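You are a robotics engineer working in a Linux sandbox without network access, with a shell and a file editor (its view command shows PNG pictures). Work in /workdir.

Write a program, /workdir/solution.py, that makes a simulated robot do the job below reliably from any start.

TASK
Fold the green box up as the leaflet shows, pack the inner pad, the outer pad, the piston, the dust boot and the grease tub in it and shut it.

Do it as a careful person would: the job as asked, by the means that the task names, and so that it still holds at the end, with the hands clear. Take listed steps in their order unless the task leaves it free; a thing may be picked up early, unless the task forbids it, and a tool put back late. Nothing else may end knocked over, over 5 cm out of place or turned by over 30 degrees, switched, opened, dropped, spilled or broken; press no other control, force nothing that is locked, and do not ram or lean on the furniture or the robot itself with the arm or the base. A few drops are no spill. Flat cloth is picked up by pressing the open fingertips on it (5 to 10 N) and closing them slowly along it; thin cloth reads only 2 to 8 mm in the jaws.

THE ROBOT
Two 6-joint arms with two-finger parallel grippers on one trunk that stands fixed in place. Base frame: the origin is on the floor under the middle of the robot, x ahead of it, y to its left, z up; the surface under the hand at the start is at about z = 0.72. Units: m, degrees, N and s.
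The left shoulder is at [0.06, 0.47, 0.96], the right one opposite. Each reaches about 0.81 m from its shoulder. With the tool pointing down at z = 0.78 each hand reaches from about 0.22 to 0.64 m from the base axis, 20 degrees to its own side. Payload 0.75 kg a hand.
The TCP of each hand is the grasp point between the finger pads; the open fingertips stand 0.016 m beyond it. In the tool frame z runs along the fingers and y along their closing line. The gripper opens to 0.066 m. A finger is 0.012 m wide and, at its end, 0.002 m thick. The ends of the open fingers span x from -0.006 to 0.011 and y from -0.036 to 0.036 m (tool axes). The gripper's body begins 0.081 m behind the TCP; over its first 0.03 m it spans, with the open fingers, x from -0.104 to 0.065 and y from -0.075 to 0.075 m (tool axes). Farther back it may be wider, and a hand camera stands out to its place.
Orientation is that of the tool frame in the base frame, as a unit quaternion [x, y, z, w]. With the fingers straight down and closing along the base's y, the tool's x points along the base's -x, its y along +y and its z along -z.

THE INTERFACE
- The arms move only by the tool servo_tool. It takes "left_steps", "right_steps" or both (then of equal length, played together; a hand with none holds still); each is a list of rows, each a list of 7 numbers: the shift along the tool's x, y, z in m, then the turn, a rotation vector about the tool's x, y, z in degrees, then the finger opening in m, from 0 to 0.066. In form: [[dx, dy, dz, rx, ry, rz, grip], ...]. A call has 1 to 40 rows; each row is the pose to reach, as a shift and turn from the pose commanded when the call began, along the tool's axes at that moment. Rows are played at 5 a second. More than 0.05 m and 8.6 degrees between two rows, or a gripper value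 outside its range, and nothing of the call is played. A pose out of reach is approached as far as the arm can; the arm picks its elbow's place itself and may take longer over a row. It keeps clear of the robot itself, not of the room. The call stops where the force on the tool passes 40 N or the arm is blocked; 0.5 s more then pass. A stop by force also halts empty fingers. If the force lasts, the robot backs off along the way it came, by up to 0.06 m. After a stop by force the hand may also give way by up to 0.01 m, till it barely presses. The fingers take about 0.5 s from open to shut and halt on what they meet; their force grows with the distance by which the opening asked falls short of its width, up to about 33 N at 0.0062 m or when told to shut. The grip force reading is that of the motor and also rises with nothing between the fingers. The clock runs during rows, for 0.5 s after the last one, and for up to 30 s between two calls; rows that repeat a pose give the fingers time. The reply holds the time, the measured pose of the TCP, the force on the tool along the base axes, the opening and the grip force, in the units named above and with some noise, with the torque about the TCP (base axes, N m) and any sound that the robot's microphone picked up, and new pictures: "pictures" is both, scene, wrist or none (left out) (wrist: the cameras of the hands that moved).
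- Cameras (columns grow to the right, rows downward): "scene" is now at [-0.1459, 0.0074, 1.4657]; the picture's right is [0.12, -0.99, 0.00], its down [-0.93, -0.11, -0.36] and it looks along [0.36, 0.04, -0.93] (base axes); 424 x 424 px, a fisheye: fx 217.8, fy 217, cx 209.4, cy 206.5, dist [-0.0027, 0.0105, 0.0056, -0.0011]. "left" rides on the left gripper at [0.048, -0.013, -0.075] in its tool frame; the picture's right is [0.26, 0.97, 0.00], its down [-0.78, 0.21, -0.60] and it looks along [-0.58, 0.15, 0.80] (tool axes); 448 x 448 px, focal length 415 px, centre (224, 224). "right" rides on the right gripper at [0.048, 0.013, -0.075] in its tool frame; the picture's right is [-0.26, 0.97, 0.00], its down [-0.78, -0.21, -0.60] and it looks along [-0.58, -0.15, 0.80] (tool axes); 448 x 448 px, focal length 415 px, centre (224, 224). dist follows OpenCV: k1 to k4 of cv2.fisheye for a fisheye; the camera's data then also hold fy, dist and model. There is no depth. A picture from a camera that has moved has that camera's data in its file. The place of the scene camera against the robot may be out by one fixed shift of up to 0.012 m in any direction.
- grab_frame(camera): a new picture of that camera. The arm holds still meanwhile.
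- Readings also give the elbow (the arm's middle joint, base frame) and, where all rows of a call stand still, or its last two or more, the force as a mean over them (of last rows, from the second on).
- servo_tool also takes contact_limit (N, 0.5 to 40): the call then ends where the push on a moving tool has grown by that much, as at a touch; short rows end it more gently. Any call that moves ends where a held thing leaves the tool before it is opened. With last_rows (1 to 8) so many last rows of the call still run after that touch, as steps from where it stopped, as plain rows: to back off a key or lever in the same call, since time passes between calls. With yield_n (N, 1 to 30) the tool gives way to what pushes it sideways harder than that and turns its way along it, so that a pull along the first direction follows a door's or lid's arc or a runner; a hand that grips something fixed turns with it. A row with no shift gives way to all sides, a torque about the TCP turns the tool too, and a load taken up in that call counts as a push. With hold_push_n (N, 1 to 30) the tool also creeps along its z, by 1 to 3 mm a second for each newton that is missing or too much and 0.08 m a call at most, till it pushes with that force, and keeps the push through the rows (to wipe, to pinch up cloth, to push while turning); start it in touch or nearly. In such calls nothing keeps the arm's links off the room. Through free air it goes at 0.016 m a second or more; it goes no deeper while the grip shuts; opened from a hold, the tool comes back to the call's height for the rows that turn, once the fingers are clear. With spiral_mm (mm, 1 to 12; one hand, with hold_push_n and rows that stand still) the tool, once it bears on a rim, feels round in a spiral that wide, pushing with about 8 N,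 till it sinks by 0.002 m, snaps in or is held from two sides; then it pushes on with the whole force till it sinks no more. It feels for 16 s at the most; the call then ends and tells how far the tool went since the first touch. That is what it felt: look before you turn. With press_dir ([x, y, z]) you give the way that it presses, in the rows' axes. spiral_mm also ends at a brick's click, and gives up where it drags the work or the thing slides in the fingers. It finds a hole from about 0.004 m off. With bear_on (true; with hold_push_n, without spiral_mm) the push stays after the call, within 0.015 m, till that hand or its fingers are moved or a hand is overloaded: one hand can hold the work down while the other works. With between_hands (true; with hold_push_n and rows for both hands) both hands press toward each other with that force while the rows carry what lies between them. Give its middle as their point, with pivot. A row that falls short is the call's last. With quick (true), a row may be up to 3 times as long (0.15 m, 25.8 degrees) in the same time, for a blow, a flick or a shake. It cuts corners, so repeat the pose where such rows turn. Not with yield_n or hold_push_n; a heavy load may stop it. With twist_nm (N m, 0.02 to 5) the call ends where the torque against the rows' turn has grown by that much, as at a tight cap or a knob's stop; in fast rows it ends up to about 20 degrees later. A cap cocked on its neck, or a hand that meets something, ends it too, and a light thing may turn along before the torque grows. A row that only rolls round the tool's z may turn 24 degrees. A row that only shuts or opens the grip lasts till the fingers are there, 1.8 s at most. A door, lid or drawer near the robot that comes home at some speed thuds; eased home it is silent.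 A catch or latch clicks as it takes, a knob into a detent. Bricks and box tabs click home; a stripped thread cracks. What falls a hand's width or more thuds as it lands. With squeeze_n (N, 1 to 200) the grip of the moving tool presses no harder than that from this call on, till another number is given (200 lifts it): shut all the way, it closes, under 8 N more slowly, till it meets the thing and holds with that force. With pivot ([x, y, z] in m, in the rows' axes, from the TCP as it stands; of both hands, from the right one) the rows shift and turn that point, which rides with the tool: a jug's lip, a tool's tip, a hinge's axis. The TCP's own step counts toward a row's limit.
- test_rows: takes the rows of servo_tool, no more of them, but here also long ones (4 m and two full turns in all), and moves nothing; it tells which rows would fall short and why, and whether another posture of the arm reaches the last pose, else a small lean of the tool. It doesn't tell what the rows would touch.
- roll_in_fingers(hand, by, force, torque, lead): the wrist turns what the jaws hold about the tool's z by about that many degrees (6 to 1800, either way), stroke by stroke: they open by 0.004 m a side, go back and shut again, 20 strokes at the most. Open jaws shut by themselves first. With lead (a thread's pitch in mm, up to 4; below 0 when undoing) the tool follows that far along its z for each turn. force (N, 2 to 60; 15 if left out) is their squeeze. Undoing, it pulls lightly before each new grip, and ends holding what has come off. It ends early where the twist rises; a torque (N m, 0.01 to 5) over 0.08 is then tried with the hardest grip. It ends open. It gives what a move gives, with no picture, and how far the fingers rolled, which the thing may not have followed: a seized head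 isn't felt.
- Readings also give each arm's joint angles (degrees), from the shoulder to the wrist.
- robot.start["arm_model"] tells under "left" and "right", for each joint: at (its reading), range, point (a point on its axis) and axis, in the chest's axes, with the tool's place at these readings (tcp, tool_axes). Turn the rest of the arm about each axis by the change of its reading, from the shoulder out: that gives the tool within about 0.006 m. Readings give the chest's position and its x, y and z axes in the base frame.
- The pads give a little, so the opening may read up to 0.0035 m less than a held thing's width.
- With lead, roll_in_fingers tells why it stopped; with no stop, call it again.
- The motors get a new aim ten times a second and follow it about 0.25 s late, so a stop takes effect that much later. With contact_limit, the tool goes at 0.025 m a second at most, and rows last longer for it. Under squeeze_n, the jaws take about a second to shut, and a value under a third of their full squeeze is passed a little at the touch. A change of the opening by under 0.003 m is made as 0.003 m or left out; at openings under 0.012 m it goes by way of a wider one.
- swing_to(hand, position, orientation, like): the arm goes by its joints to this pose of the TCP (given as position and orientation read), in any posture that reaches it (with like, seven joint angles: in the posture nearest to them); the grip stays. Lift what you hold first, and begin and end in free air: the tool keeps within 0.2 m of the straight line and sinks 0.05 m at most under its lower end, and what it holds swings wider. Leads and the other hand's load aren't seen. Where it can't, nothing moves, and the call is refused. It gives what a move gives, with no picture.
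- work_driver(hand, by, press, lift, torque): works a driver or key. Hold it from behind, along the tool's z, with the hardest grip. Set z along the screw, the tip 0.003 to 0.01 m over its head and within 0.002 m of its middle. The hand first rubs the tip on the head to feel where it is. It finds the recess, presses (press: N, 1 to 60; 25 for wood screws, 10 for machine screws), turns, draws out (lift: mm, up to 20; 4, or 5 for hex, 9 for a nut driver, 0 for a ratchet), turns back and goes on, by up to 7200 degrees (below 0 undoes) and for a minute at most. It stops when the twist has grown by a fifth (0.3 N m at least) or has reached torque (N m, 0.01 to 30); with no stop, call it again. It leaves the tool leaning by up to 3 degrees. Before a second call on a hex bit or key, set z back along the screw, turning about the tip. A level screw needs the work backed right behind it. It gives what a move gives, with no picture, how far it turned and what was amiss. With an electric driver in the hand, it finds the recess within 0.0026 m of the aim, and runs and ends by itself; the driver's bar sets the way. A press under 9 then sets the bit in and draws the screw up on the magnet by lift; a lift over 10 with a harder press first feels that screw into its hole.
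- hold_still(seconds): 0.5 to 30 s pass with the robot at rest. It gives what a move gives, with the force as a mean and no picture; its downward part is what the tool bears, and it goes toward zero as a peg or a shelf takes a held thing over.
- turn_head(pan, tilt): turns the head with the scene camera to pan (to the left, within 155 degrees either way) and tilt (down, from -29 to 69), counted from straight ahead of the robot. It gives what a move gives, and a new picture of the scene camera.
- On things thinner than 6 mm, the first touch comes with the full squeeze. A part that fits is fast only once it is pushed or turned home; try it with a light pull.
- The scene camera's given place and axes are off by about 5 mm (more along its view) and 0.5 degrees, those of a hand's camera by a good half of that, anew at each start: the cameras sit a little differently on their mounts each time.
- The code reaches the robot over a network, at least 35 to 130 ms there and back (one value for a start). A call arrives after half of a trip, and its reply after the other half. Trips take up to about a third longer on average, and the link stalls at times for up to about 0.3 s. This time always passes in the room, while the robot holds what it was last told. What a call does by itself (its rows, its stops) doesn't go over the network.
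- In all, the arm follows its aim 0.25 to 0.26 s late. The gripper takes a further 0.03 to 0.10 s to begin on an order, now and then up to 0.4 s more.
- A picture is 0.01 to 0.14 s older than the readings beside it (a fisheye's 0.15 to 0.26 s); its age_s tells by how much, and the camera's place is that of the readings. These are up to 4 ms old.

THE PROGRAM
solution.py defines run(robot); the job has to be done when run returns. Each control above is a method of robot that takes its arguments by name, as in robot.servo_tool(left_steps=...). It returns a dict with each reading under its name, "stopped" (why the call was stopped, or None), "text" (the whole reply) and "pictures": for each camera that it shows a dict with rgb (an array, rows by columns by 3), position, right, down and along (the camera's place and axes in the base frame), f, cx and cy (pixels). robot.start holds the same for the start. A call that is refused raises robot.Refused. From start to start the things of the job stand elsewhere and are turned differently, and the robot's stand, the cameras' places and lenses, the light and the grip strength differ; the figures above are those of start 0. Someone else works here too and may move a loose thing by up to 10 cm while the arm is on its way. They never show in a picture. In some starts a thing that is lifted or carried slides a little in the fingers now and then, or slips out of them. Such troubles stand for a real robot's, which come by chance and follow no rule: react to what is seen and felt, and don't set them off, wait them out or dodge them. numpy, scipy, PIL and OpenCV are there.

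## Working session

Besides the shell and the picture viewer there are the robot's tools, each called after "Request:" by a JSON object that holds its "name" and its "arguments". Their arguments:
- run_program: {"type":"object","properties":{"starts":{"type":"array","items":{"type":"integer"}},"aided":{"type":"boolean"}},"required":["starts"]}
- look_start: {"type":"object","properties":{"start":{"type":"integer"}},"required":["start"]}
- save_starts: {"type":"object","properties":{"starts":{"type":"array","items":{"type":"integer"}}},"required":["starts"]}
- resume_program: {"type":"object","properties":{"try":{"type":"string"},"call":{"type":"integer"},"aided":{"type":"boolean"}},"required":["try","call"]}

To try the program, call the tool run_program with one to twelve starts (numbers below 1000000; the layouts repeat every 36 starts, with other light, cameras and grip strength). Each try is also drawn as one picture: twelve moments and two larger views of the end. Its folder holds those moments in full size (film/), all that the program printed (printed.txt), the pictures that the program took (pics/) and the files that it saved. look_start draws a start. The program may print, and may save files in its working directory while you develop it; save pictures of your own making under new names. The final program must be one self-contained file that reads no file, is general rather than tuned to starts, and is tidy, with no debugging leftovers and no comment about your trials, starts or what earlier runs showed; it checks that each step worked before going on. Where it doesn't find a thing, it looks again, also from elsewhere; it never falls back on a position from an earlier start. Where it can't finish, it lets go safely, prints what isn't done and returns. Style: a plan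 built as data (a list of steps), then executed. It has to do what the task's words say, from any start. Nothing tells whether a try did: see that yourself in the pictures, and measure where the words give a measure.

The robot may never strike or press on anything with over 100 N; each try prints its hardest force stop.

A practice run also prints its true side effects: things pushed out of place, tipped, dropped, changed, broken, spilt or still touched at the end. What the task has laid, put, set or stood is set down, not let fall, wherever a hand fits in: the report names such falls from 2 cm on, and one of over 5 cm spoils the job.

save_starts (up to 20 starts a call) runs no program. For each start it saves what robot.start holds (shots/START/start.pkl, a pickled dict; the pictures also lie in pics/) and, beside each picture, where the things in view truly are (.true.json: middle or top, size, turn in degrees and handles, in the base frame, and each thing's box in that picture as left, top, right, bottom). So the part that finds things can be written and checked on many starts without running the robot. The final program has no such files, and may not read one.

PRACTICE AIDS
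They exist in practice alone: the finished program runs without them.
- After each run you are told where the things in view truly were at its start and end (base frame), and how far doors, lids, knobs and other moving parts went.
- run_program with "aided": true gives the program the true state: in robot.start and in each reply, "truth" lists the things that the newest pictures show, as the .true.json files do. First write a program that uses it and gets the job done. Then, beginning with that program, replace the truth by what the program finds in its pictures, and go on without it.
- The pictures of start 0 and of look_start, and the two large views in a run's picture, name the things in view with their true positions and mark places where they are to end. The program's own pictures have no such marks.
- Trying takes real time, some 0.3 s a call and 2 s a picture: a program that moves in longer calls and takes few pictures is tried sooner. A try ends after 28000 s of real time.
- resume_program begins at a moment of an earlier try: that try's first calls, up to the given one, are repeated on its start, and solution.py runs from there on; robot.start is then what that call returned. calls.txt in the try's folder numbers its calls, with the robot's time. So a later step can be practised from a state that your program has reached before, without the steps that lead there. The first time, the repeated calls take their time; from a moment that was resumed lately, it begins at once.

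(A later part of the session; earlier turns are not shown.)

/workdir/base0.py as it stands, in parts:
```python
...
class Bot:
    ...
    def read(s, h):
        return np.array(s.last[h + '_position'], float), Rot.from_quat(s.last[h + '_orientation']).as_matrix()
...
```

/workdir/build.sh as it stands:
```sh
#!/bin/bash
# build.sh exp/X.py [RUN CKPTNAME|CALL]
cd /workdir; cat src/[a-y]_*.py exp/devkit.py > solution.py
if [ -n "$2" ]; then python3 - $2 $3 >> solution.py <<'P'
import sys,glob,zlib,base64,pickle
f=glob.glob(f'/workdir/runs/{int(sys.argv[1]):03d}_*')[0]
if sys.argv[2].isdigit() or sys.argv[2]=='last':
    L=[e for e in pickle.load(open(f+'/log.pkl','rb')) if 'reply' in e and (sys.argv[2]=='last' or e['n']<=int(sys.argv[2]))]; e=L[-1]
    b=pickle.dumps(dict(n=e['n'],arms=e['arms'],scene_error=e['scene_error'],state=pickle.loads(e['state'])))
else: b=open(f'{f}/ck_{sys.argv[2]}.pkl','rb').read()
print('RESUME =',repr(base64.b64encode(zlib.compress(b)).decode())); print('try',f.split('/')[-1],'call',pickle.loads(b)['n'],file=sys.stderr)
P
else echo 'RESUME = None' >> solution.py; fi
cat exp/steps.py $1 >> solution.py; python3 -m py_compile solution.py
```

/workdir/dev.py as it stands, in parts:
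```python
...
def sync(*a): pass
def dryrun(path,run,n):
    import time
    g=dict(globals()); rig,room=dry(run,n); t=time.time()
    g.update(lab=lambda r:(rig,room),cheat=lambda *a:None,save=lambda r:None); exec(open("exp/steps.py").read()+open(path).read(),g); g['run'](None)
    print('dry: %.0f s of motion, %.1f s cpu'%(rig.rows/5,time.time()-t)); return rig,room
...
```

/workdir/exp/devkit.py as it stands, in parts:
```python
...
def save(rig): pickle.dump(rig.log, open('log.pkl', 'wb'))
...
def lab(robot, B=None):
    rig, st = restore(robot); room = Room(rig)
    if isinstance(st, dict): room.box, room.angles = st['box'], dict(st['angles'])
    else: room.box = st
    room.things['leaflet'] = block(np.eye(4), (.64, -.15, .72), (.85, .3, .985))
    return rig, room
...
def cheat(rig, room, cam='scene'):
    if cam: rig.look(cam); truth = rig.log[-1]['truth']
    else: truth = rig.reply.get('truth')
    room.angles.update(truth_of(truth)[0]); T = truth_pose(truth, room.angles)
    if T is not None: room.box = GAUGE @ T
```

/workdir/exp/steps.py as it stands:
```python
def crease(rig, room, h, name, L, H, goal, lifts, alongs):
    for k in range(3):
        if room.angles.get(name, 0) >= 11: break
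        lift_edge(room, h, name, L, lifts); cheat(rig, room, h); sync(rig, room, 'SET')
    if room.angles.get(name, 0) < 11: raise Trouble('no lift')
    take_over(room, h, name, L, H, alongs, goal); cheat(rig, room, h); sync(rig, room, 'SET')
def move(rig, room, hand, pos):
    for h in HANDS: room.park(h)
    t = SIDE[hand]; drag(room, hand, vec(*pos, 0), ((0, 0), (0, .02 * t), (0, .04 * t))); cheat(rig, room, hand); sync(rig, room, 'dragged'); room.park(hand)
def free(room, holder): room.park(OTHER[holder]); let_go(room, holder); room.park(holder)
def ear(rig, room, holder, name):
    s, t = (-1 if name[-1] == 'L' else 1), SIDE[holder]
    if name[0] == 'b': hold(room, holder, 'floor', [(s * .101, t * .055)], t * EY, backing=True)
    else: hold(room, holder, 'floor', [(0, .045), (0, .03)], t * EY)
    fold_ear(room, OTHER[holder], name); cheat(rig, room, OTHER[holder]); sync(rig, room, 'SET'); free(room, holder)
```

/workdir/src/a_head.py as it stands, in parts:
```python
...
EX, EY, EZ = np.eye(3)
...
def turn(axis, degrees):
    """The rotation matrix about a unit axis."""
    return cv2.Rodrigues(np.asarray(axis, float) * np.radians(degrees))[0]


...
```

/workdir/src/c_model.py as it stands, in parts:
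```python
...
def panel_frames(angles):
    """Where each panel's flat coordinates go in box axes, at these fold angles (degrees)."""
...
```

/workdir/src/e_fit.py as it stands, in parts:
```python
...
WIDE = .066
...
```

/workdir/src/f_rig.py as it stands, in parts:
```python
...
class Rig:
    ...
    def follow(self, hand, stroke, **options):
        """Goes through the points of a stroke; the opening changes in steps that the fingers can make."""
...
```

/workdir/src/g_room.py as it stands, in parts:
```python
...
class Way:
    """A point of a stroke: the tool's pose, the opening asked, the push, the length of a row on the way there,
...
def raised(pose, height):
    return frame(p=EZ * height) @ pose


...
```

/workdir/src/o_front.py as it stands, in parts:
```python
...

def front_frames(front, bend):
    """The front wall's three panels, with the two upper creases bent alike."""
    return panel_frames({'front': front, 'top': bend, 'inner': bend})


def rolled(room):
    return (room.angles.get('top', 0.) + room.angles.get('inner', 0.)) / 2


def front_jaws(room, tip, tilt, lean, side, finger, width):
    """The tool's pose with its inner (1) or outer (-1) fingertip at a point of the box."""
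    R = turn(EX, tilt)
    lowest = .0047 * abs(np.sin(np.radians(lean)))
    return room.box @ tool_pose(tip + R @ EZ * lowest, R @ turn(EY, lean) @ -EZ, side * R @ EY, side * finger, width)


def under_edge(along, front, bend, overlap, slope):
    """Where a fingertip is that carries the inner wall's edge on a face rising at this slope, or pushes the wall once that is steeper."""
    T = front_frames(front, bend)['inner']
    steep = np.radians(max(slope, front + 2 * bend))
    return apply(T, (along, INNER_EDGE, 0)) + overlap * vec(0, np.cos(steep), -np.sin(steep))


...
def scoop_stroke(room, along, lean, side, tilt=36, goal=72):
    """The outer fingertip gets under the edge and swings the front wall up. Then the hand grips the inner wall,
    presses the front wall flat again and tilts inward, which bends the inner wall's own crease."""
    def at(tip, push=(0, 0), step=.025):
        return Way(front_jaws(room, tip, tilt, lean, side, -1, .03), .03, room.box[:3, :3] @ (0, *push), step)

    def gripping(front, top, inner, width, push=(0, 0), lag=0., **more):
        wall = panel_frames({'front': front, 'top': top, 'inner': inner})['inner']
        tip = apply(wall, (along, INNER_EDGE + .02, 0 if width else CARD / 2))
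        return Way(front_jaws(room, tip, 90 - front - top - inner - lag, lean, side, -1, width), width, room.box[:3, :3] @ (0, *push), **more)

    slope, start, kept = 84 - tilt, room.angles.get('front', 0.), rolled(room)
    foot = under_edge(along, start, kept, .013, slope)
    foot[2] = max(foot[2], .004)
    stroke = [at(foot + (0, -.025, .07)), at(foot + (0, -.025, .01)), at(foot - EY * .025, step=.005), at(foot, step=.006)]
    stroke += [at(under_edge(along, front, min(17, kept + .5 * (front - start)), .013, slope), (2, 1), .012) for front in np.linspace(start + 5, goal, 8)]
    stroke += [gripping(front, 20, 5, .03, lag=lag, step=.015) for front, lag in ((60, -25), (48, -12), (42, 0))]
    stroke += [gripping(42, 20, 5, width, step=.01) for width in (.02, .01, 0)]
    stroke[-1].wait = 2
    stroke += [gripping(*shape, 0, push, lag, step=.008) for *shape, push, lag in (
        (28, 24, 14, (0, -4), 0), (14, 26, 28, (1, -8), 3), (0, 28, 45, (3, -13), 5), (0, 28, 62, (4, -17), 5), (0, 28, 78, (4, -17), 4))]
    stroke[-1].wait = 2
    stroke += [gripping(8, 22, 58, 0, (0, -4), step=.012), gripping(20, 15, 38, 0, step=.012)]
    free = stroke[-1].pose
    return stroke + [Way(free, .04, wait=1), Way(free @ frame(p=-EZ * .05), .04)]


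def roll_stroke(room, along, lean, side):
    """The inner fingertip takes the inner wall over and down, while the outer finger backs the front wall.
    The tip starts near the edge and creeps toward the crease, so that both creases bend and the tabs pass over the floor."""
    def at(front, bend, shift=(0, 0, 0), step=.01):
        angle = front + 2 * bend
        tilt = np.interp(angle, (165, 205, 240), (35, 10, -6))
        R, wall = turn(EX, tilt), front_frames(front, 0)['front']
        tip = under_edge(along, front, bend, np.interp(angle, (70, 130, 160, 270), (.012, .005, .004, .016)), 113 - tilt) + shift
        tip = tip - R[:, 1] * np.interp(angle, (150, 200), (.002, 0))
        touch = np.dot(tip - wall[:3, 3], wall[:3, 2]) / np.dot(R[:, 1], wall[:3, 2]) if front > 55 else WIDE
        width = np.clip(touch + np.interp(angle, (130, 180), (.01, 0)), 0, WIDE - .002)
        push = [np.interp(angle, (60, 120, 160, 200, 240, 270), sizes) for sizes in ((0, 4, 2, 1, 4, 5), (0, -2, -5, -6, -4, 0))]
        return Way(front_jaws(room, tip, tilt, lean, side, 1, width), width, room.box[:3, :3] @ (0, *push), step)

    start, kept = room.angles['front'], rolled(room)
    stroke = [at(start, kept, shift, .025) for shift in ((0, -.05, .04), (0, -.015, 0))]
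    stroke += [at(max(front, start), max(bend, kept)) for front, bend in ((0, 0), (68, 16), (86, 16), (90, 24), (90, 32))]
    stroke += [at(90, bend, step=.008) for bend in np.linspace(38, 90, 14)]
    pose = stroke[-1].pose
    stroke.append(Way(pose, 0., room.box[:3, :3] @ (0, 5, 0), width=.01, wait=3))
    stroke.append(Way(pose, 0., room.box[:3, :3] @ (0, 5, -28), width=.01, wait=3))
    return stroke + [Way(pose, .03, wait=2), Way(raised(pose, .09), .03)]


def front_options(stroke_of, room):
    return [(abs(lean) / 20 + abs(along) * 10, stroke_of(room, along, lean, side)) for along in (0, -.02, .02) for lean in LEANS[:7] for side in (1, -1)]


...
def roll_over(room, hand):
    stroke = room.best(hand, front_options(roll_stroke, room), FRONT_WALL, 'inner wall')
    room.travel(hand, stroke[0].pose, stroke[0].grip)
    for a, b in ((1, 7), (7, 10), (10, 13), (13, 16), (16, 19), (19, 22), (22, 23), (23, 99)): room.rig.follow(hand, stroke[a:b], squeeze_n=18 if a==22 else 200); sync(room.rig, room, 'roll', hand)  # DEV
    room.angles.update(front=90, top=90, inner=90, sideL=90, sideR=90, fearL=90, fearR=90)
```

```bash
cd /workdir; cat src/f_rig.py src/g_room.py
```

```text
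# ---------------------------------------------------------------- the robot

TABLE = .72
STIFFNESS = vec(200, 280, 380, 40, 100, 20)
FRICTION = vec(.15, 1.1, .45, .3, .35, .25)
SAG = vec(0, 2.7, .7, 0, 0, 0)


class Trouble(Exception):
    """A step did not work."""


class Arm:
    """What is known of one arm: its readings, its last command, and how both differ from the truth."""

    def __init__(self, hand):
        self.hand = hand
        self.errors = np.zeros(15)
        self.mount = CAMERA[hand]
        self.lead = np.array([-FRICTION, FRICTION])
        self.way = np.zeros(6)
        self.astray = False
        self.q = self.goal = self.command = self.read = self.grip = self.width = None

    def true_pose(self, q, errors=None):
        e = self.errors if errors is None else errors
        return frame(p=e[6:9]) @ links(self.hand, q + np.degrees(e[:6]))[0] @ nudge(e[9:])

    def joints(self, T, like=None):
        """The joint readings at which the tool truly has the pose T."""
        e = self.errors
        q = joints_for(self.hand, frame(p=-e[6:9]) @ T @ inv(nudge(e[9:])), like)
        return None if q is None else q - np.degrees(e[:6])

    @property
    def pose(self):
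        return self.true_pose(self.q)

    @property
    def aim(self):
        return self.true_pose(self.goal)

    def push(self, q, force):
        """How far the joints must be told to go on for the fingertips to push with this force."""
        J = jacobian(self.hand, q)
        lever = links(self.hand, q)[0][:3, :3] @ TIP
        return np.degrees(J.T @ np.r_[force, np.cross(lever, force)] / STIFFNESS)

    def sag(self, q):
        T, points, axes = links(self.hand, q)
        return SAG * (np.cross(apply(T, (0, 0, -.1)) - points, EZ) * axes).sum(1)

    def ahead(self, q):
        """The lead that the joints need against their sag, and against their friction the way that they go now."""
        return self.sag(q) + self.lead.mean(0) + self.way * (self.lead[1] - self.lead[0]) / 2

    def resting(self):
        """The command that a stop leaves behind: it holds the arm where it is."""
        return links(self.hand, self.q + self.sag(self.q))[0]


def between(A, B, grip):
    """As few rows as will take the tool from one commanded pose to another."""
    D = inv(A) @ B
    n = int(max(np.linalg.norm(D[:3, 3]) / .049, np.degrees(np.linalg.norm(rotvec(D[:3, :3]))) / 8.5)) + 1
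    return [(blend(A, B, k / n), grip) for k in range(1, n + 1)]


class Rig:
    """Moves the tools along true paths, and takes pictures."""

    def __init__(self, robot):
        self.robot = robot
        self.arm = {h: Arm(h) for h in HANDS}
        self.scene_error, self.carrying = np.eye(4), False
        self.log = []
        self.take(robot.start)
        for arm in self.arm.values():
            arm.command, arm.goal, arm.grip = arm.read, arm.q, arm.width

    def take(self, reply):
        self.reply = reply
        for h, arm in self.arm.items():
            q = np.delete(reply[h + '_joint angles'], 2)
            arm.read = frame(Rotation.from_quat(reply[h + '_orientation']).as_matrix(), reply[h + '_position'])
            J = jacobian(h, q)[:3]
            miss = arm.read[:3, 3] - links(h, q)[0][:3, 3]
            arm.q = q + np.degrees(J.T @ np.linalg.solve(J @ J.T + .05 * np.eye(3), miss))
            arm.width, arm.force = reply[h + '_gripper_width'], np.array(reply[h + '_contact_force'])
        self.log.append(dict(reply={k: v for k, v in reply.items() if k != 'pictures'}, n=self.robot.n, state=pickle.dumps(getattr(self, 'state', None)), scene_error=self.scene_error, arms={h: pickle.loads(pickle.dumps(vars(a))) for h, a in self.arm.items()}))  # DEV

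    def swing(self, hand, T, like=None):
        arm = self.arm[hand]
        q = joints_for(hand, T, like)
        self.take(self.robot.swing_to(hand=hand, position=T[:3, 3].tolist(), orientation=Rotation.from_matrix(T[:3, :3]).as_quat().tolist(),
                                      like=np.insert(q, 2, 0).tolist()))
        arm.way, arm.command, arm.goal, arm.astray = np.zeros(6), T, q, False

    def send(self, tracks, **options):
        """Plays commanded poses with openings, a list for each hand. Card that gives way between the fingers does not end it."""
        length = max(map(len, tracks.values()))
        tracks = {h: track + track[-1:] * (length - len(track)) for h, track in tracks.items()}
        done, slips = 0, 0
        while done < length:
            count = min(40, length - done)
            for h, track in tracks.items():
                for k in range(1, count):
                    if np.linalg.norm(rotvec(self.arm[h].command[:3, :3].T @ track[done + k][0][:3, :3])) > np.radians(100):
                        count = min(count, k)
            steps = {}
            for h, track in tracks.items():
                moves = [(inv(self.arm[h].command) @ T, grip) for T, grip in track[done:done + count]]
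                steps[h + '_steps'] = [[*D[:3, 3].tolist(), *np.degrees(rotvec(D[:3, :3])).tolist(), float(grip)] for D, grip in moves]
                self.arm[h].command, self.arm[h].grip = track[done + count - 1]
            self.take(self.robot.servo_tool(**steps, **options))
            stopped = self.reply['stopped']
            if stopped or any('out of reach' in key for key in self.reply): print('stopped:', stopped, [v for k, v in self.reply.items() if 'out of reach' in k])  # DEV
            if stopped and 'left the tool' in stopped and not self.carrying and slips < 4:
                row = done + max(0, int(re.search(r'\d+', stopped)[0]) - 2)
                rest = {h: tracks[h][row:] if h in tracks else [(arm.command, arm.grip)] for h, arm in self.arm.items()}
                for h, arm in self.arm.items():
                    arm.command = arm.resting()
                    rest[h] = between(arm.command, *rest[h][0]) + rest[h][1:]
                length = max(map(len, rest.values()))
                tracks, done, slips = {h: track + track[-1:] * (length - len(track)) for h, track in rest.items()}, 0, slips + 1
            elif stopped or any('out of reach' in key for key in self.reply):
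                for h in HANDS if stopped else tracks:
                    arm = self.arm[h]
                    arm.command, arm.goal, arm.way, arm.astray = arm.resting(), arm.q, np.zeros(6), True
                return False
            else:
                done += count
        return True

    def track(self, hand, joints, grip=None, force=None, after=()):
        """The commands that take the joints through these readings, after some that are still to be sent."""
        arm = self.arm[hand]
        grips = np.broadcast_to(arm.grip if grip is None else grip, len(joints))
        forces = np.broadcast_to(np.zeros(3) if force is None else force, (len(joints), 3))
        rows, last, held = [], after[-1][0] if after else arm.command, arm.goal.copy()
        for q, grip, force in zip(joints, grips, forces):
            moved = np.abs(q - held) > .12
            arm.way, held = np.where(moved, np.sign(q - held), arm.way), np.where(moved, q, held)
            T = links(hand, q + arm.ahead(q) + arm.push(q, force))[0]
            rows += between(last, T, grip)
            last = T
        arm.goal = joints[-1]
        return rows

    def line(self, hand, poses, step=.025):
        """Joint readings along straight lines through these true poses."""
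        arm = self.arm[hand]
        A, joints = arm.aim, [arm.goal]
        for B in poses:
            n = int(max(np.linalg.norm(B[:3, 3] - A[:3, 3]) / step, np.degrees(np.linalg.norm(rotvec(A[:3, :3].T @ B[:3, :3]))) / min(6.5, step * 500))) + 1
            for k in range(1, n + 1):
                joints.append(arm.joints(blend(A, B, k / n), joints[-1]))
                if slack(joints[-1]) < -1:
                    raise Trouble(f'the {hand} hand cannot reach {B[:3, 3].round(3)}')
            A = B
        return joints[1:]

    def sweep(self, hand, q):
        """Joint readings along a straight line in the joints."""
        start = self.arm[hand].goal
        poses = [links(hand, start + (q - start) * s)[0] for s in np.linspace(0, 1, 13)]
        cost = max(max(np.linalg.norm(B[:3, 3] - A[:3, 3]) / .04, np.degrees(np.linalg.norm(rotvec(A[:3, :3].T @ B[:3, :3]))) / 7.5)
                   for A, B in zip(poses, poses[1:]))
        n = int(12 * cost) + 1
        return [start + (q - start) * k / n for k in range(1, n + 1)]

    def move(self, hand, poses, step=.025, grip=None, force=None, **options):
        poses = poses if isinstance(poses, list) else [poses]
        return self.send({hand: self.track(hand, self.line(hand, poses, step), grip, force)}, **options)

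    def follow(self, hand, stroke, **options):
        """Goes through the points of a stroke; the opening changes in steps that the fingers can make."""
        arm, rows = self.arm[hand], []
        before = given = arm.grip
        for way in stroke:
            joints, grips = self.line(hand, [way.pose], way.step), []
            for grip in np.linspace(before, way.grip, len(joints) + 1)[1:]:
                if abs(grip - given) >= .003 or grip == way.grip in (0, WIDE):
                    given = grip
                grips.append(given)
            rows += self.track(hand, joints, grips, way.force, rows)
            rows += rows[-1:] * way.wait
            before = way.grip
        return self.send({hand: rows}, **options)

    def settle(self, hand, within=.0012, tries=3):
        """In free air: brings the joints to their goal, and learns their friction on the way."""
        arm = self.arm[hand]
        for _ in range(tries):
            miss = arm.goal - arm.q
            if np.linalg.norm(apply(arm.aim, TIP) - apply(arm.pose, TIP)) < within:
                break
            for j in np.flatnonzero(np.abs(miss) > .1):
                if arm.way[j]:
                    arm.lead[int(arm.way[j] > 0), j] += .5 * miss[j]
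                arm.way[j] = np.sign(miss[j])
            self.send({hand: self.track(hand, [arm.goal])})

    def look(self, camera):
        """A new picture, with the camera where it truly is."""
        reply = self.robot.grab_frame(camera=camera)
        view = View(reply['pictures'][camera])
        if camera == 'scene':
            view.pose = view.pose @ self.scene_error
        else:
            arm = self.arm[camera]
            view.hand, view.q = camera, arm.q
            view.pose = arm.pose @ arm.mount
            view.hidden = finger_mask(view, arm.mount, arm.width)
        self.log.append(dict(snap=camera, pic=reply['pictures'][camera], truth=reply.get('truth'), pose=view.pose, hidden=np.packbits(view.hidden > 0), q=getattr(view, 'q', None)))  # DEV
        return view


def tool_pose(tip, z, y, finger=0, width=0.):
    """The tool's pose with a fingertip (the one at +y or -y; 0 for the middle) at tip, its z as given and its y as near to y as may be."""
    z = unit(z)
    y = unit(np.asarray(y, float) - z * np.dot(y, z))
    R = np.array([np.cross(y, z), y, z]).T
    return frame(R, tip - R @ (TIP + EY * finger * width / 2))


PARK = {h: tool_pose((.33, .47 * SIDE[h], 1.03), -EZ, EY) for h in HANDS}


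def calibrate(rig, views, scene, pose):
    """Finds the errors of both arms' readings, and of the scene camera's place, from pictures of the flat blank. Gives the blank's pose."""
    for h, arm in rig.arm.items():
        arm.mount = find_mount(h, [v for v in views if v.hand == h])
    spread = np.r_[np.tile(np.r_[np.radians([.8, 1, 1, 2.5, 2, 2.5]), [.004] * 3, [.004] * 3, [.006] * 3], 2), .02, .02, .05]

    def unpack(x):
        return {'left': x[:15], 'right': x[15:30]}, frame(turn(EZ, yaw_of(pose) + np.degrees(x[32])), pose[:3, 3] + (x[30], x[31], 0))

    x, seen = np.zeros(33), []
    for rough in (True, False):
        errors, box = unpack(x)
        seen = []
        for view in views:
            arm = rig.arm[view.hand]
            view.pose, view.hidden = arm.true_pose(view.q, errors[view.hand]) @ arm.mount, finger_mask(view, arm.mount, WIDE)
            guess = find_blank(view, TABLE, box, .07)[0] if rough else box
            fit = Fit([view], guess, box_spread=(1e-5, .01), camera_spread=(.02, 4.), reaches=(24, 16, 12, 8, 5, 3, 3) if rough else (8, 5, 3, 3))
            if fit.count > 60 and fit.share > .6:
                spread_of_view = np.linalg.inv(fit.information[6:, 6:] + np.eye(6)) + np.diag([.0005 ** 2] * 3 + [.0015 ** 2] * 3)
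                seen.append((view, inv(fit.cameras[0]) @ fit.pose, np.linalg.cholesky(np.linalg.inv(spread_of_view)).T))

        def misses(x):
            errors, box = unpack(x)
            out = [x / spread]
            for view, box_in_camera, weight in seen:
                arm = rig.arm[view.hand]
                D = box_in_camera @ inv(box) @ arm.true_pose(view.q, errors[view.hand]) @ arm.mount
                out.append(weight @ np.r_[D[:3, 3], cv2.Rodrigues(D[:3, :3])[0][:, 0]])
            return np.concatenate(out)

        for scale in (100, 10, 3, 3):
            r = misses(x)
            J = np.array([(misses(x + 1e-6 * e) - r) / 1e-6 for e in np.eye(33)]).T
            w = np.r_[np.ones(33), np.repeat(1 / (1 + (r[33:].reshape(-1, 6) ** 2).mean(1) / scale ** 2), 6)]
            x = x - np.linalg.solve(J.T @ (J * w[:, None]), J.T @ (w * r))
    errors, box = unpack(x)
    for h, arm in rig.arm.items():
        arm.errors = errors[h]
    print('calibration', [v.hand[0] for v, _, _ in seen], np.sqrt((r[33:].reshape(-1, 6) ** 2).mean(1)).round(1))  # DEV
    scene.pose = scene.pose @ inv(rig.scene_error)
    given = scene.pose
    scene.pose = box @ inv(pose) @ given
    fit = Fit([scene], box, box_spread=(1e-5, .01), camera_spread=(.01, .7))
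    rig.scene_error = inv(given) @ fit.cameras[0]
    scene.pose = fit.cameras[0]
    return box, {h: sum(v.hand == h for v, _, _ in seen) for h in HANDS}


# ---------------------------------------------------------------- keeping clear

def _hand_balls():
    """Balls that cover a hand, in its tool axes: x, y, z, radius, and the finger that each rides on."""
    balls = [(x, y, -85, 15, 0) for x in (-10, 10) for y in range(-63, 64, 21)]
    balls += [(x, y, -79, 16, 0) for x in (33, 52) for y in (-18, 0, 18)]
    balls += [(x, 0, -114, 26, 0) for x in (-82, -56, -30)]
    balls += [(0, 0, z, 42, 0) for z in (-128, -163, -200)]
    for s in (-1, 1):
        for up in (2, 8, 15, 23, 33, 45, 60):
            radius = 1.5 + .18 * up
            balls += [(x, s * (1 + .26 * up), 16 - up, radius, s) for x in (-2.5 - .36 * up + radius, 3, 8.2 + .3 * up - radius)]
    balls = np.array(balls, float)
    return balls[:, :3] / 1000, balls[:, 3] / 1000, balls[:, 4]


BALL_POINT, BALL_RADIUS, BALL_FINGER = _hand_balls()
ARM_SHARES = np.linspace(.12, 1, 8)[:, None]
RADII = np.r_[BALL_RADIUS, np.full(len(ARM_SHARES), .036)]
ON_FINGER = np.r_[BALL_FINGER != 0, np.zeros(len(ARM_SHARES), bool)]


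def arm_balls(arm, q, width):
    """The middles of the balls that cover a hand and its forearm."""
    _, points, _ = links(arm.hand, q)
    hand = apply(arm.true_pose(q), BALL_POINT + np.outer(BALL_FINGER, EY) * width / 2)
    return np.vstack([hand, points[3] + (points[2] - points[3]) * ARM_SHARES])


def block(pose, low, high):
    """A solid between two corners, in the axes of a pose."""
    low, high = np.asarray(low, float), np.asarray(high, float)
    return inv(pose @ frame(p=(low + high) / 2)), (high - low) / 2


def distances(points, solids):
    """How far each point lies outside of the nearest solid."""
    if not solids:
        return np.full(len(points), 1.)
    T, half = (np.array(column) for column in zip(*solids))
    d = np.abs(points @ T[:, :3, :3].transpose(0, 2, 1) + T[:, None, :3, 3]) - half[:, None]
    return (np.linalg.norm(np.maximum(d, 0), axis=2) + np.minimum(d.max(2), 0)).min(0)


DECK = block(np.eye(4), (-.5, -.8, TABLE + .02), (.183, .8, .836))
BENCH = block(np.eye(4), (0, -1, 0), (1.2, 1, TABLE))


class Way:
    """A point of a stroke: the tool's pose, the opening asked, the push, the length of a row on the way there,
    the opening expected, and how many rows it stays."""

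    def __init__(self, pose, grip, force=(0, 0, 0), step=.025, width=None, wait=0):
        self.pose, self.grip, self.force, self.step, self.wait = pose, grip, np.asarray(force, float), step, wait
        self.width = grip if width is None else width


def raised(pose, height):
    return frame(p=EZ * height) @ pose


class Room:
    """What stands on the bench, and the motions that keep clear of it."""

    def __init__(self, rig):
        self.rig = rig
        self.box, self.angles = None, {}
        self.things = {}
        self.load = {h: np.zeros((0, 4)) for h in HANDS}

    def panels(self, but=(), above=0.):
        frames = panel_frames(self.angles)
        return [block(self.box @ frames[name], (*outline.min(0), 0), (*outline.max(0), CARD))
                for name, (_, _, _, outline) in PANELS.items()
                if name not in but and self.box is not None and (outline @ frames[name][2, :2]).max() + frames[name][2, 3] > above - CARD]

    def gauge(self, hand, touch=None):
        """A function that tells how clear a posture is. The fingers may meet the bench and what touch names."""
        arm, other = (self.rig.arm[h] for h in (hand, OTHER[hand]))
        others = arm_balls(other, other.q, other.width)
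        fixed = [DECK] + [solid for name, solid in self.things.items() if name not in (touch or ())]
        for_body = [BENCH] + self.panels()
        for_fingers = for_body if touch is None else self.panels(touch, .008)
        load = self.load[hand]

        def clearance(q, width):
            balls = arm_balls(arm, q, width)
            gaps = np.minimum(distances(balls, fixed), (np.linalg.norm(balls[:, None] - others, axis=2) - RADII).min(1) - .004) - RADII
            body = distances(balls[~ON_FINGER], for_body) - RADII[~ON_FINGER]
            fingers = distances(balls[ON_FINGER], for_fingers) - RADII[ON_FINGER]
            least = min(gaps.min(), body.min(), fingers.min())
            if len(load):
                least = min(least, (distances(apply(arm.true_pose(q), load[:, :3]), fixed + for_fingers) - load[:, 3]).min())
            return least
        return clearance

    def choose(self, hand, options, touch=(), room=.012):
        """The best of some strokes, each given with a cost of its own, as (cost, stroke); the stroke is None if none will do."""
        arm, clearance = self.rig.arm[hand], self.gauge(hand, touch)
        best = (np.inf, None)
        for cost, stroke in sorted(options, key=lambda option: option[0]):
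            if cost >= best[0]:
                break
            joints, free = [None], np.inf
            for way in stroke:
                joints.append(arm.joints(way.pose, joints[-1]))
                free = min(free, slack(joints[-1]))
                if free < 3.5 or joints[-1][4] * joints[1][4] < 0:
                    break
            else:
                cost += 3 * max(0, 1 - free / 14) + abs(joints[1][5] - arm.goal[5]) / 1500
                gap = min(clearance(q, way.width) for q, way in zip(joints[1:], stroke)) if cost < best[0] else 0
                cost += 5 * max(0, 1 - gap / room)
                if gap > .001 and cost < best[0]:
                    best = (cost, stroke)
                    self.note = f'cost {cost:.2f} slack {free:.0f} gap {gap * 1000:.0f} q {joints[1].round()}'  # DEV
        return best

    def best(self, hand, options, touch, what):
        stroke = self.choose(hand, options, touch)[1]
        if stroke is None:
            raise Trouble(f'the {hand} hand cannot get at the {what}')
        print(what, hand, stroke[0].pose[:3, 2].round(2), self.note)  # DEV
        return stroke

    def travel(self, hand, goal, grip=None):
        """Takes a hand through free air to a pose."""
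        arm, clearance = self.rig.arm[hand], self.gauge(hand)
        if arm.astray:
            self.rig.swing(hand, raised(arm.read, .01), arm.q)
        grip = arm.grip if grip is None else grip
        width = max(grip, arm.width)
        start, end, park = arm.goal, arm.joints(goal), arm.joints(PARK[hand])
        ends = [clearance(q, width) for q in (start, end)]

        def lifted(q, height):
            pose = arm.true_pose(q)
            return arm.joints(frame(p=(0, SIDE[hand] * height[1], height[0])) @ pose, q)

        def worst(route):
            legs = [a + (b - a) * s for a, b in zip(route, route[1:]) for s in np.linspace(0, 1, 3 + int(np.abs(b - a).max() / 5))]
            return min(clearance(q, width) for q in legs)

        heights = ((.04, 0), (.06, .05), (.1, .02), (.1, .1), (.16, .08), (.14, .18))
        routes = [[start, end]] + [[start, lifted(start, h), lifted(end, h), end] for h in heights]
        routes += [[start, lifted(start, h), np.r_[park[:5], (start[5] + end[5]) / 2], lifted(end, h), end] for h in heights]
        best = (-np.inf, None)
        for route in routes:
            if all(q is not None for q in route) and min(map(slack, route[1:])) > 1:
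                best = max(best, (worst(route), route), key=lambda pair: pair[0])
                if best[0] > min(.02, min(ends) - .001):
                    break
        if best[0] < min(.003, min(ends) - .002):
            raise Trouble(f'the {hand} hand finds no free way')
        rows = []
        for q in best[1][1:]:
            rows += self.rig.track(hand, self.rig.sweep(hand, q), grip, after=rows)
        if not self.rig.send({hand: rows}):
            raise Trouble(f'the {hand} hand was stopped on its way')

    def park(self, hand):
        self.travel(hand, PARK[hand])
```

Request:
{"name": "resume_program", "arguments": {"try": "035_start34", "call": 262, "aided": true}}

```text
start 34: the program ran to its end; ended at 593 s after 23 calls; force stops 0; side effects: pad box is still touched; picture: runs/041_start34/film.png
truly, at the start (base frame, m): green box middle [0.419, 0.02, 0.721], turned -4.0 degrees; inner pad middle [0.285, -0.14, 0.728], turned -55.0 degrees; green box inside top [0.419, 0.022, 0.723], turned -4.0 degrees; outer pad middle [0.587, -0.21, 0.728], turned -152.0 degrees; piston middle [0.32, -0.273, 0.733], turned 165.0 degrees; dust boot middle [0.4, -0.21, 0.728], turned -4.0 degrees; grease tub middle [0.615, -0.116, 0.732], turned -122.0 degrees; green box back wall middle [0.426, 0.12, 0.721], turned to -0.0 degrees (shut 90.0, open 0.0); green box left side middle [0.293, 0.028, 0.721], turned to 0.0 degrees (shut 90.0, open 0.0); green box front wall middle [0.412, -0.081, 0.721], turned to -0.0 degrees (shut 90.0, open 0.0); green box right side middle [0.544, 0.011, 0.721], turned to 0.0 degrees (shut 90.0, open 0.0); green box left back ear middle [0.3, 0.128, 0.721], turned to 0.0 degrees (shut 90.0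, open 0.0); green box right back ear middle [0.551, 0.111, 0.721], turned to 0.0 degrees (shut 90.0, open 0.0); green box wall top middle [0.41, -0.108, 0.721], turned to -0.0 degrees (shut 90.0, open 0.0); green box lid middle [0.432, 0.216, 0.721], turned to 0.0 degrees (shut 90.0, open 0.0); green box left front ear middle [0.286, -0.074, 0.721], turned to -0.0 degrees (shut 90.0, open 0.0)
truly, at the end (base frame, m): green box middle [0.391, 0.004, 0.721], turned 1.0 degrees; inner pad middle [0.284, -0.19, 0.728], turned -43.0 degrees; green box inside top [0.391, 0.006, 0.723], turned 1.0 degrees; outer pad middle [0.587, -0.21, 0.728], turned -152.0 degrees; piston middle [0.32, -0.273, 0.733], turned 165.0 degrees; dust boot middle [0.402, -0.211, 0.728], turned -1.0 degrees; grease tub middle [0.615, -0.116, 0.732], turned -122.0 degrees; green box back wall middle [0.389, 0.105, 0.721], turned to 0.1 degrees (shut 90.0, open 0.0); green box inner wall middle [0.394, -0.131, 0.764], turned to 36.2 degrees (shut 90.0, open 0.0); green box left back ear middle [0.309, 0.076, 0.751], turned to 90.4 degrees (shut 90.0, open 0.0); green box wall top middle [0.393, -0.12, 0.74], turned to 14.4 degrees (shut 90.0, open 0.0); green box front wall middle [0.393, -0.095, 0.73], turned to 19.5 degrees (shut 90.0, open 0.0); green box right side middle [0.497, 0.007, 0.745], turned to 77.3 degrees (shut 90.0, open 0.0); green box left side middle [0.284, 0.002, 0.745], turned to 77.1 degrees (shut 90.0, open 0.0); green box lid middle [0.386, 0.201, 0.722], turned to -0.1 degrees (shut 90.0, open 0.0); green box right front ear middle [0.47, -0.067, 0.751], turned to 89.8 degrees (shut 90.0, open 0.0)
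truly, parts that move: green box back wall turns from 90 (shut) to 0 (open) degrees: -0 at the start, -0 to 0.2 on the way, 0.1 at the end; green box left side turns from 90 (shut) to 0 (open) degrees: 0 at the start, 0 to 77.1 on the way, 77.1 at the end; green box front wall turns from 90 (shut) to 0 (open) degrees: -0 at the start, -0.1 to 69.9 on the way, 19.5 at the end; green box right side turns from 90 (shut) to 0 (open) degrees: 0 at the start, 0 to 77.5 on the way, 77.3 at the end; green box left back ear turns from 90 (shut) to 0 (open) degrees: 0 at the start, 0 to 90.4 on the way, 90.4 at the end; green box right back ear turns from 90 (shut) to 0 (open) degrees: 0 at the start, 0 to 0 on the way, 0 at the end; green box wall top turns from 90 (shut) to 0 (open) degrees: -0 at the start, -0 to 35.6 on the way, 14.4 at the end; green box lid turns from 90 (shut) to 0 (open) degrees: 0 at the start, -0.3 to 0 on the way, -0.1 at the end
floor left [ 0.  0. -1.] cost 0.36 slack 14 gap 25 q [48. 42. 73.  2. 65. 88.]
271 dragged    | fearR 90 inner 3 sideL 77 sideR 77 top 13 | 390 5 722 y1 t0
floor left [ 0.01 -0.56 -0.83] cost 0.00 slack 19 gap 23 q [40. 34. 99. 52. 33.  1.]
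front wall right [-0.01  0.59 -0.81] cost 0.01 slack 18 gap 37 q [ 27.  25. 115.  59.  37. -20.]
277 scoop      tip -0 -72 94.1 miss -0.3 -0.1 0.1 F -11 -11 4 w 30.4 g 1 | bearL 90 front 70 inner 9 top 26 | 391 5 721 y1 t0
278 scoop      tip -1 -114 66.0 miss -0.9 -0.8 -1.8 F -10 -9 2 w 30.1 g 0 | front 43 inner 4 top 17 | 391 5 721 y1 t0
279 scoop      tip -1 -126 59.5 miss -0.6 -0.4 -3.1 F 12 10 -2 w 2.2 g 15 | front 42 inner 6 | 391 5 721 y1 t0
280 scoop      tip -1 -139 37.7 miss -0.6 -1.3 -2.9 F -6 -6 6 w 3.8 g 13 | front 15 inner 16 top 32 | 391 5 721 y1 t0
281 scoop      tip -1 -139 25.5 miss -0.5 -1.2 -2.9 F -7 -9 12 w 3.8 g 13 | front -0 inner 33 top 36 | 391 5 721 y1 t0
282 scoop      tip -1 -123 23.8 miss -0.9 0.7 -4.7 F -8 -15 14 w 2.6 g 11 | inner 82 top 27 | 391 5 721 y1 t0
283 scoop      tip -1 -133 42.7 miss -0.7 1.4 -2.9 F 14 13 -3 w 2.6 g 11 | front 21 inner 36 top 14 | 391 4 721 y1 t0
284 scoop      tip -0 -149 91.3 miss -0.3 -0.2 -2.2 F 10 9 -7 w 40.3 g 0 | front 20 | 391 4 721 y1 t0
285 SET        |  | 391 4 721 y1 t0
```

```bash
cd /workdir; python3 - <<'E'
import re
s=open('src/o_front.py').read()
a=s.index('def roll_stroke'); b=s.index('def front_options')
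s=s[:a]+'''def roll_stroke(room, along, lean, side):
    """The inner fingertip takes the inner wall over and down, while the outer finger backs the front wall. Then both squeeze it home."""
    def at(front, top, inner, shift=(0, 0, 0), step=.01):
        angle = front + top + inner
        tilt = np.interp(angle, (165, 205, 240), (35, 10, -6))
        R, wall = turn(EX, tilt), front_frames(front, 0, 0)['front']
        tip = under_edge(along, (front, top, inner), np.interp(angle, (70, 130, 160, 270), (.014, .008, .006, .016)), 113 - tilt) + shift
        tip = tip - R[:, 1] * np.interp(angle, (150, 200), (.002, 0))
        touch = np.dot(tip - wall[:3, 3], wall[:3, 2]) / np.dot(R[:, 1], wall[:3, 2]) if front > 55 else WIDE
        width = np.clip(touch + np.interp(angle, (130, 180), (.01, 0)), 0, WIDE - .002)
        push = [np.interp(angle, (60, 120, 160, 200, 240, 270), sizes) for sizes in ((0, 4, 2, 1, 4, 5), (0, -2, -5, -6, -4, 0))]
        return Way(front_jaws(room, tip, tilt, lean, side, 1, width), width, room.box[:3, :3] @ (0, *push), step)

    start = [room.angles[name] for name in ('front', 'top', 'inner')]
    stroke = [at(*start, shift, .025) for shift in ((0, -.05, .04), (0, -.02, 0))]
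    stroke += [at(*np.maximum(shape, start)) for shape in ((0, 0, 0), (45, 20, 46), (66, 24, 54), (80, 25, 56), (90, 27, 60))]
    stroke += [at(90, np.interp(bend, (90, 114, 166, 180), (28, 36, 83, 90)), np.interp(bend, (90, 114, 166, 180), (62, 78, 83, 90)), step=.008)
               for bend in np.linspace(95, 180, 12)]
    pose = stroke[-1].pose
    stroke.append(Way(pose, 0., room.box[:3, :3] @ (0, 5, 0), width=.01, wait=3))
    stroke.append(Way(pose, 0., room.box[:3, :3] @ (0, 5, -24), width=.01, wait=3))
    return stroke + [Way(pose, .03, wait=2), Way(raised(pose, .09), .03)]


'''+s[b:]
s=s.replace('''def front_frames(front, bend):
    """The front wall's three panels, with the two upper creases bent alike."""
    return panel_frames({'front': front, 'top': bend, 'inner': bend})


def rolled(room):
    return (room.angles.get('top', 0.) + room.angles.get('inner', 0.)) / 2
''','''def front_frames(front, top, inner):
    return panel_frames({'front': front, 'top': top, 'inner': inner})
''')
s=s.replace('def under_edge(along, front, bend, overlap, slope):','def under_edge(along, shape, overlap, slope):')
s=s.replace("T = front_frames(front, bend)['inner']\n    steep = np.radians(max(slope, front + 2 * bend))","T = front_frames(*shape)['inner']\n    steep = np.radians(max(slope, sum(shape)))")
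s=s.replace("wall = panel_frames({'front': front, 'top': top, 'inner': inner})['inner']","wall = front_frames(front, top, inner)['inner']")
s=s.replace("slope, start, kept = 84 - tilt, room.angles.get('front', 0.), rolled(room)\n    foot = under_edge(along, start, kept, .013, slope)","slope, (start, top, inner) = 84 - tilt, (room.angles.get(name, 0.) for name in ('front', 'top', 'inner'))\n    foot = under_edge(along, (start, top, inner), .013, slope)")
s=s.replace("under_edge(along, front, min(17, kept + .5 * (front - start)), .013, slope)","under_edge(along, (front, min(26, top + .5 * (front - start)), inner + min(6, .3 * (front - start))), .013, slope)")
s=s.replace("for a, b in ((1, 7), (7, 10), (10, 13), (13, 16), (16, 19), (19, 22), (22, 23), (23, 99)): room.rig.follow(hand, stroke[a:b], squeeze_n=18 if a==22 else 200)","for a, b in ((1, 5), (5, 7), (7, 10), (10, 13), (13, 15), (15, 17), (17, 19), (19, 20), (20, 21), (21, 99)): room.rig.follow(hand, stroke[a:b], squeeze_n=18 if a in (19, 20) else 200)")
open('src/o_front.py','w').write(s)
E
cat > exp/c7.py <<'E'
def run(robot):
    rig, room = lab(robot)
    try:
        roll_over(room, 'right'); cheat(rig, room, 'right'); sync(rig, room, 'SET')
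    except Trouble as e: print('TROUBLE', e)
    finally:
        save(rig)
E
./build.sh exp/c7.py 41 last; cat dev.py | sed -n 1,84p
```

```text
import glob,os,sys,pickle,json
_here=os.path.dirname(os.path.abspath(__file__))
for _f in sorted(glob.glob(_here+'/src/[a-y]_*.py')): exec(compile(open(_f).read(),_f,'exec'))
np.set_printoptions(precision=3,suppress=True,linewidth=170)
def load(run): return pickle.load(open(glob.glob(f"{_here}/runs/{int(run):03d}_*")[0]+"/log.pkl","rb"))
def sheet(ims,cols,path='v/a.png',scale=1.):
    ims=[cv2.resize(i,None,fx=scale,fy=scale,interpolation=cv2.INTER_CUBIC if scale>1 else cv2.INTER_AREA) for i in ims]
    H=max(i.shape[0] for i in ims); W=max(i.shape[1] for i in ims); rows=-(-len(ims)//cols)
    g=np.zeros((H*rows,W*cols,3),np.uint8)
    for k,i in enumerate(ims): g[k//cols*H:k//cols*H+i.shape[0],k%cols*W:k%cols*W+i.shape[1]]=i
    cv2.imwrite(path,g[...,::-1])
def gam(i,g=.6): return (255*(i/255.)**g).astype(np.uint8)
def draw(view,C,B,angles={},scale=1):
    im=cv2.resize(gam(np.clip(view.rgb,0,255),.75),None,fx=scale,fy=scale,interpolation=cv2.INTER_CUBIC)
    panel,P,uv,n,beyond=visible_rim(view,inv(C)@B,panel_frames(angles))
    for (u,v),b in zip((uv+.5)*scale-.5,beyond): cv2.circle(im,(int(round(u)),int(round(v))),1 if scale>1.9 else 0,(255,0,255) if b<0 else (255,255,0),-1)
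    return im
def view_of(e):
    v=View(e['pic'],e['pose']); v.hidden=np.unpackbits(e['hidden'])[:v.light.size].reshape(v.light.shape).astype(np.float32); v.hand=e['snap']; v.q=e['q']; return v
def arm_of(e,h):
    a=Arm(h); vars(a).update(e['arms'][h]); return a
def box_of(e):
    s=pickle.loads(e['state']); return s['box'] if isinstance(s,dict) else s
def tips(run,h,lo=0,hi=999):
    for e in load(run):
        if 'reply' in e and lo<=e['n']<=hi and e['state'] and box_of(e) is not None:
            a=arm_of(e,h); B=box_of(e); T=inv(B)@a.pose
            print(e['n'],*[(apply(T,TIP+EY*s*a.width/2)*1000).round(1) for s in (-1,1)],'z',T[:3,2].round(2),'F',(B[:3,:3].T@a.force).round(),'g',e['reply'][h+'_grasp_force'],'w',round(a.width*1000,1),'ask',round(a.grip*1000,1))
class Dummy:
    """A robot that does as told, for dry runs."""
    Refused=Exception
    def __init__(s): s.start=load(21)[0]['reply']
def dry(run,n):
    e=[e for e in load(run) if 'reply' in e and e['n']<=n][-1]
    rig=Rig.__new__(Rig); rig.arm={h:arm_of(e,h) for h in HANDS}; rig.log=[]; rig.carrying=False; rig.reply=e['reply']; rig.rows=0
    def send(tracks,**o):
        rig.rows+=max(map(len,tracks.values()))+3
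        for h,t in tracks.items():
            a=rig.arm[h]; a.command,a.grip=t[-1]; a.q=a.goal; a.width=a.grip
        return True
    rig.send=send; room=Room(rig); st=pickle.loads(e['state']); room.box,room.angles=st['box'],dict(st['angles'])
    room.things['leaflet'] = block(np.eye(4), (.64, -.15, .72), (.85, .3, .985))
    return rig,room
def sync(*a): pass
def dryrun(path,run,n):
    import time
    g=dict(globals()); rig,room=dry(run,n); t=time.time()
    g.update(lab=lambda r:(rig,room),cheat=lambda *a:None,save=lambda r:None); exec(open("exp/steps.py").read()+open(path).read(),g); g['run'](None)
    print('dry: %.0f s of motion, %.1f s cpu'%(rig.rows/5,time.time()-t)); return rig,room
def scan(path,run,n,poses):
    import io,contextlib,re
    for x,y,yaw in poses:
        g=dict(globals()); rig,room=dry(run,n); room.box=frame(turn(EZ,yaw),(x,y,TABLE))
        for h,a in rig.arm.items(): a.q=a.goal=a.joints(PARK[h]); a.command=PARK[h]
        g.update(lab=lambda r:(rig,room),cheat=lambda *a:None,save=lambda r:None); exec(open("exp/steps.py").read()+open(path).read(),g); o=io.StringIO()
        with contextlib.redirect_stdout(o): g['run'](None)
        t=o.getvalue(); c=[float(v) for v in re.findall(r'cost (\S+)',t)]
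        print(x,y,yaw,'sum %.1f'%sum(c),' '.join('%.1f'%v for v in c),*re.findall('TROUBLE.*',t))
def fresh(box,angles):
    rig,room=dry(25,53); room.box=frame(turn(EZ,box[2]),(box[0],box[1],TABLE)); room.angles=dict(angles)
    for h,a in rig.arm.items(): a.q=a.goal=a.joints(PARK[h]); a.command=PARK[h]; a.grip=a.width=0.
    return rig,room
def trial(box,angles,f):
    import io,contextlib,re
    rig,room=fresh(box,angles); o=io.StringIO()
    with contextlib.redirect_stdout(o):
        try: f(room)
        except Trouble as e: print('TROUBLE',e)
    t=o.getvalue(); return '  -  ' if 'TROUBLE' in t else '%5.1f'%sum(map(float,re.findall(r'cost (\S+)',t)))
def table(title,angles,fs,xs=(.36,.38,.40,.42),ys=(-.02,.02,.06,.1,.14,.18),yaw=0):
    print(title,'yaw',yaw,'| y',ys)
    for x in xs: print(x,' | '.join(''.join(trial((x,y,yaw),angles,f) for y in ys) for f in fs))
def why(room,hand,stroke,touch):
    arm,other=room.rig.arm[hand],room.rig.arm[OTHER[hand]]; js=[None]
    for w in stroke: js.append(arm.joints(w.pose,js[-1]))
    js=js[1:]; s=[slack(q) for q in js]; k=int(np.argmin(s)); out='slack %.0f@%d %s'%(s[k],k,None if js[k] is None else js[k].round())
    others=arm_balls(other,other.q,other.width); G={}
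    for k,(q,w) in enumerate(zip(js,stroke)):
        if q is None: continue
        b=arm_balls(arm,q,w.width)
        g=dict(deck=distances(b,[DECK])-RADII,things=distances(b,list(room.things.values()))-RADII,other=(np.linalg.norm(b[:,None]-others,axis=2)-RADII).min(1)-.004-RADII,
               body=(distances(b,[BENCH]+room.panels())-RADII)[~ON_FINGER],fing=(distances(b,room.panels(touch))-RADII)[ON_FINGER])
        for n,v in g.items(): G[n]=min(G.get(n,(9,0)),(v.min(),k))
    return out+' '+' '.join('%s %.0f@%d'%(n,v*1000,k) for n,(v,k) in G.items() if v<.012)try 041_start34 call 284
```

```bash
cd /workdir; python3 -c "
from dev import *
dryrun('exp/c7.py',41,284)"
```

```text
inner wall right [-0.01  0.57 -0.82] cost 0.03 slack 18 gap 17 q [ 21.  24. 119.  59.  38. -26.]
dry: 17 s of motion, 0.2 s cpu
```

Request:
{"name": "resume_program", "arguments": {"try": "041_start34", "call": 284, "aided": true}}

```text
start 34: the program ran to its end; ended at 616 s after 12 calls; force stops 0; side effects: pad box is still touched; picture: runs/042_start34/film.png
truly, at the start (base frame, m): green box middle [0.419, 0.02, 0.721], turned -4.0 degrees; inner pad middle [0.285, -0.14, 0.728], turned -55.0 degrees; green box inside top [0.419, 0.022, 0.723], turned -4.0 degrees; outer pad middle [0.587, -0.21, 0.728], turned -152.0 degrees; piston middle [0.32, -0.273, 0.733], turned 165.0 degrees; dust boot middle [0.4, -0.21, 0.728], turned -4.0 degrees; grease tub middle [0.615, -0.116, 0.732], turned -122.0 degrees; green box back wall middle [0.426, 0.12, 0.721], turned to -0.0 degrees (shut 90.0, open 0.0); green box left side middle [0.293, 0.028, 0.721], turned to 0.0 degrees (shut 90.0, open 0.0); green box front wall middle [0.412, -0.081,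 0.721], turned to -0.0 degrees (shut 90.0, open 0.0); green box right side middle [0.544, 0.011, 0.721], turned to 0.0 degrees (shut 90.0, open 0.0); green box left back ear middle [0.3, 0.128, 0.721], turned to 0.0 degrees (shut 90.0, open 0.0); green box right back ear middle [0.551, 0.111, 0.721], turned to 0.0 degrees (shut 90.0, open 0.0); green box wall top middle [0.41, -0.108, 0.721], turned to -0.0 degrees (shut 90.0, open 0.0); green box lid middle [0.432, 0.216, 0.721], turned to 0.0 degrees (shut 90.0, open 0.0); green box left front ear middle [0.286, -0.074, 0.721], turned to -0.0 degrees (shut 90.0, open 0.0)
truly, at the end (base frame, m): green box middle [0.391, 0.005, 0.721], turned 1.0 degrees; inner pad middle [0.284, -0.19, 0.728], turned -43.0 degrees; green box inside top [0.391, 0.007, 0.723], turned 1.0 degrees; outer pad middle [0.587, -0.21, 0.728], turned -152.0 degrees; piston middle [0.32, -0.273, 0.733], turned 165.0 degrees; dust boot middle [0.393, -0.197, 0.728], turned -22.0 degrees; grease tub middle [0.615, -0.116, 0.732], turned -122.0 degrees; green box back wall middle [0.389, 0.106, 0.722], turned to 0.3 degrees (shut 90.0, open 0.0); green box inner wall middle [0.394, -0.091, 0.787], turned to 40.8 degrees (shut 90.0, open 0.0); green box front wall middle [0.394, -0.086, 0.741], turned to 52.9 degrees (shut 90.0, open 0.0); green box right front ear middle [0.471, -0.066, 0.751], turned to 90.8 degrees (shut 90.0, open 0.0); green box right side middle [0.498, 0.007, 0.745], turned to 78.0 degrees (shut 90.0, open 0.0); green box left side middle [0.286, 0.002, 0.745], turned to 79.8 degrees (shut 90.0, open 0.0); green box lid middle [0.387, 0.201, 0.722], turned to -0.3 degrees (shut 90.0, open 0.0); green box left lid wing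 middle [0.271, 0.201, 0.722], turned to 0.3 degrees (shut 90.0, open 0.0); green box lid flap middle [0.385, 0.292, 0.722], turned to 0.2 degrees (shut 90.0, open 0.0)
truly, parts that move: green box back wall turns from 90 (shut) to 0 (open) degrees: -0 at the start, -0 to 0.3 on the way, 0.3 at the end; green box left side turns from 90 (shut) to 0 (open) degrees: 0 at the start, 0 to 84.7 on the way, 79.8 at the end; green box front wall turns from 90 (shut) to 0 (open) degrees: -0 at the start, -0.1 to 92.7 on the way, 52.9 at the end; green box right side turns from 90 (shut) to 0 (open) degrees: 0 at the start, 0 to 84.5 on the way, 78 at the end; green box left back ear turns from 90 (shut) to 0 (open) degrees: 0 at the start, 0 to 0 on the way, 0 at the end; green box right back ear turns from 90 (shut) to 0 (open) degrees: 0 at the start, 0 to 0 on the way, 0 at the end; green box wall top turns from 90 (shut) to 0 (open) degrees: -0 at the start, -0 to 47.3 on the way, 24.3 at the end; green box lid turns from 90 (shut) to 0 (open) degrees: 0 at the start, -0.3 to 0 on the way, -0.3 at the end
inner wall right [-0.01  0.57 -0.82] cost 0.03 slack 18 gap 17 q [ 21.  24. 119.  59.  38. -26.]
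286 roll       tip -1 -89 56.2 miss -1.4 -1.6 -4.9 F -9 -11 6 w 46.4 g 0 | fearR 90 front 62 inner 61 sideL 77 sideR 77 top 25 | 391 4 721 y1 t0
287 roll       tip -1 -60 45.1 miss -1.2 -2.4 -2.9 F -9 -10 8 w 47.0 g 1 | fearR 104 front 87 inner 67 sideL 79 sideR 79 top 26 | 391 4 721 y1 t0
288 roll       tip -1 -55 45.8 miss -1.0 3.8 5.8 F -11 -11 14 w 41.9 g 4 | fearR 112 front 93 inner 69 sideL 82 sideR 82 | 391 4 721 y1 t0
289 roll       tip -1 -54 48.6 miss -0.8 7.7 17.0 F -15 -18 21 w 39.7 g 10 | inner 72 top 25 | 391 4 721 y1 t0
290 roll       tip -1 -54 49.9 miss -0.7 11.2 22.7 F -15 -19 24 w 37.8 g 18 | inner 76 sideL 84 sideR 83 top 22 | 391 4 721 y1 t0
291 roll       tip -0 -54 49.6 miss -0.5 14.7 26.7 F 2 6 31 w 37.8 g 17 |  | 391 4 721 y1 t0
292 roll       tip 8 -64 53.1 miss 8.1 9.5 31.7 F 4 2 22 w 14.4 g 9 | fearR 115 inner 62 sideL 85 sideR 84 top 36 | 391 5 721 y1 t0
293 roll       tip 10 -63 54.0 miss 10.1 10.5 32.5 F 2 -2 19 w 0.0 g 10 | fearR 120 inner 48 top 45 | 391 5 721 y1 t0
294 roll       tip 10 -62 53.5 miss 10.0 10.9 32.1 F 5 3 35 w 0.0 g 10 | inner 46 top 47 | 391 5 721 y1 t0
295 roll       tip -1 -76 106.5 miss -1.0 -2.5 -4.9 F 1 -1 -8 w 30.1 g 0 | fearR 91 front 53 inner 41 sideL 80 sideR 78 top 24 | 391 5 721 y1 t0
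296 SET        |  | 391 5 721 y1 t0
```

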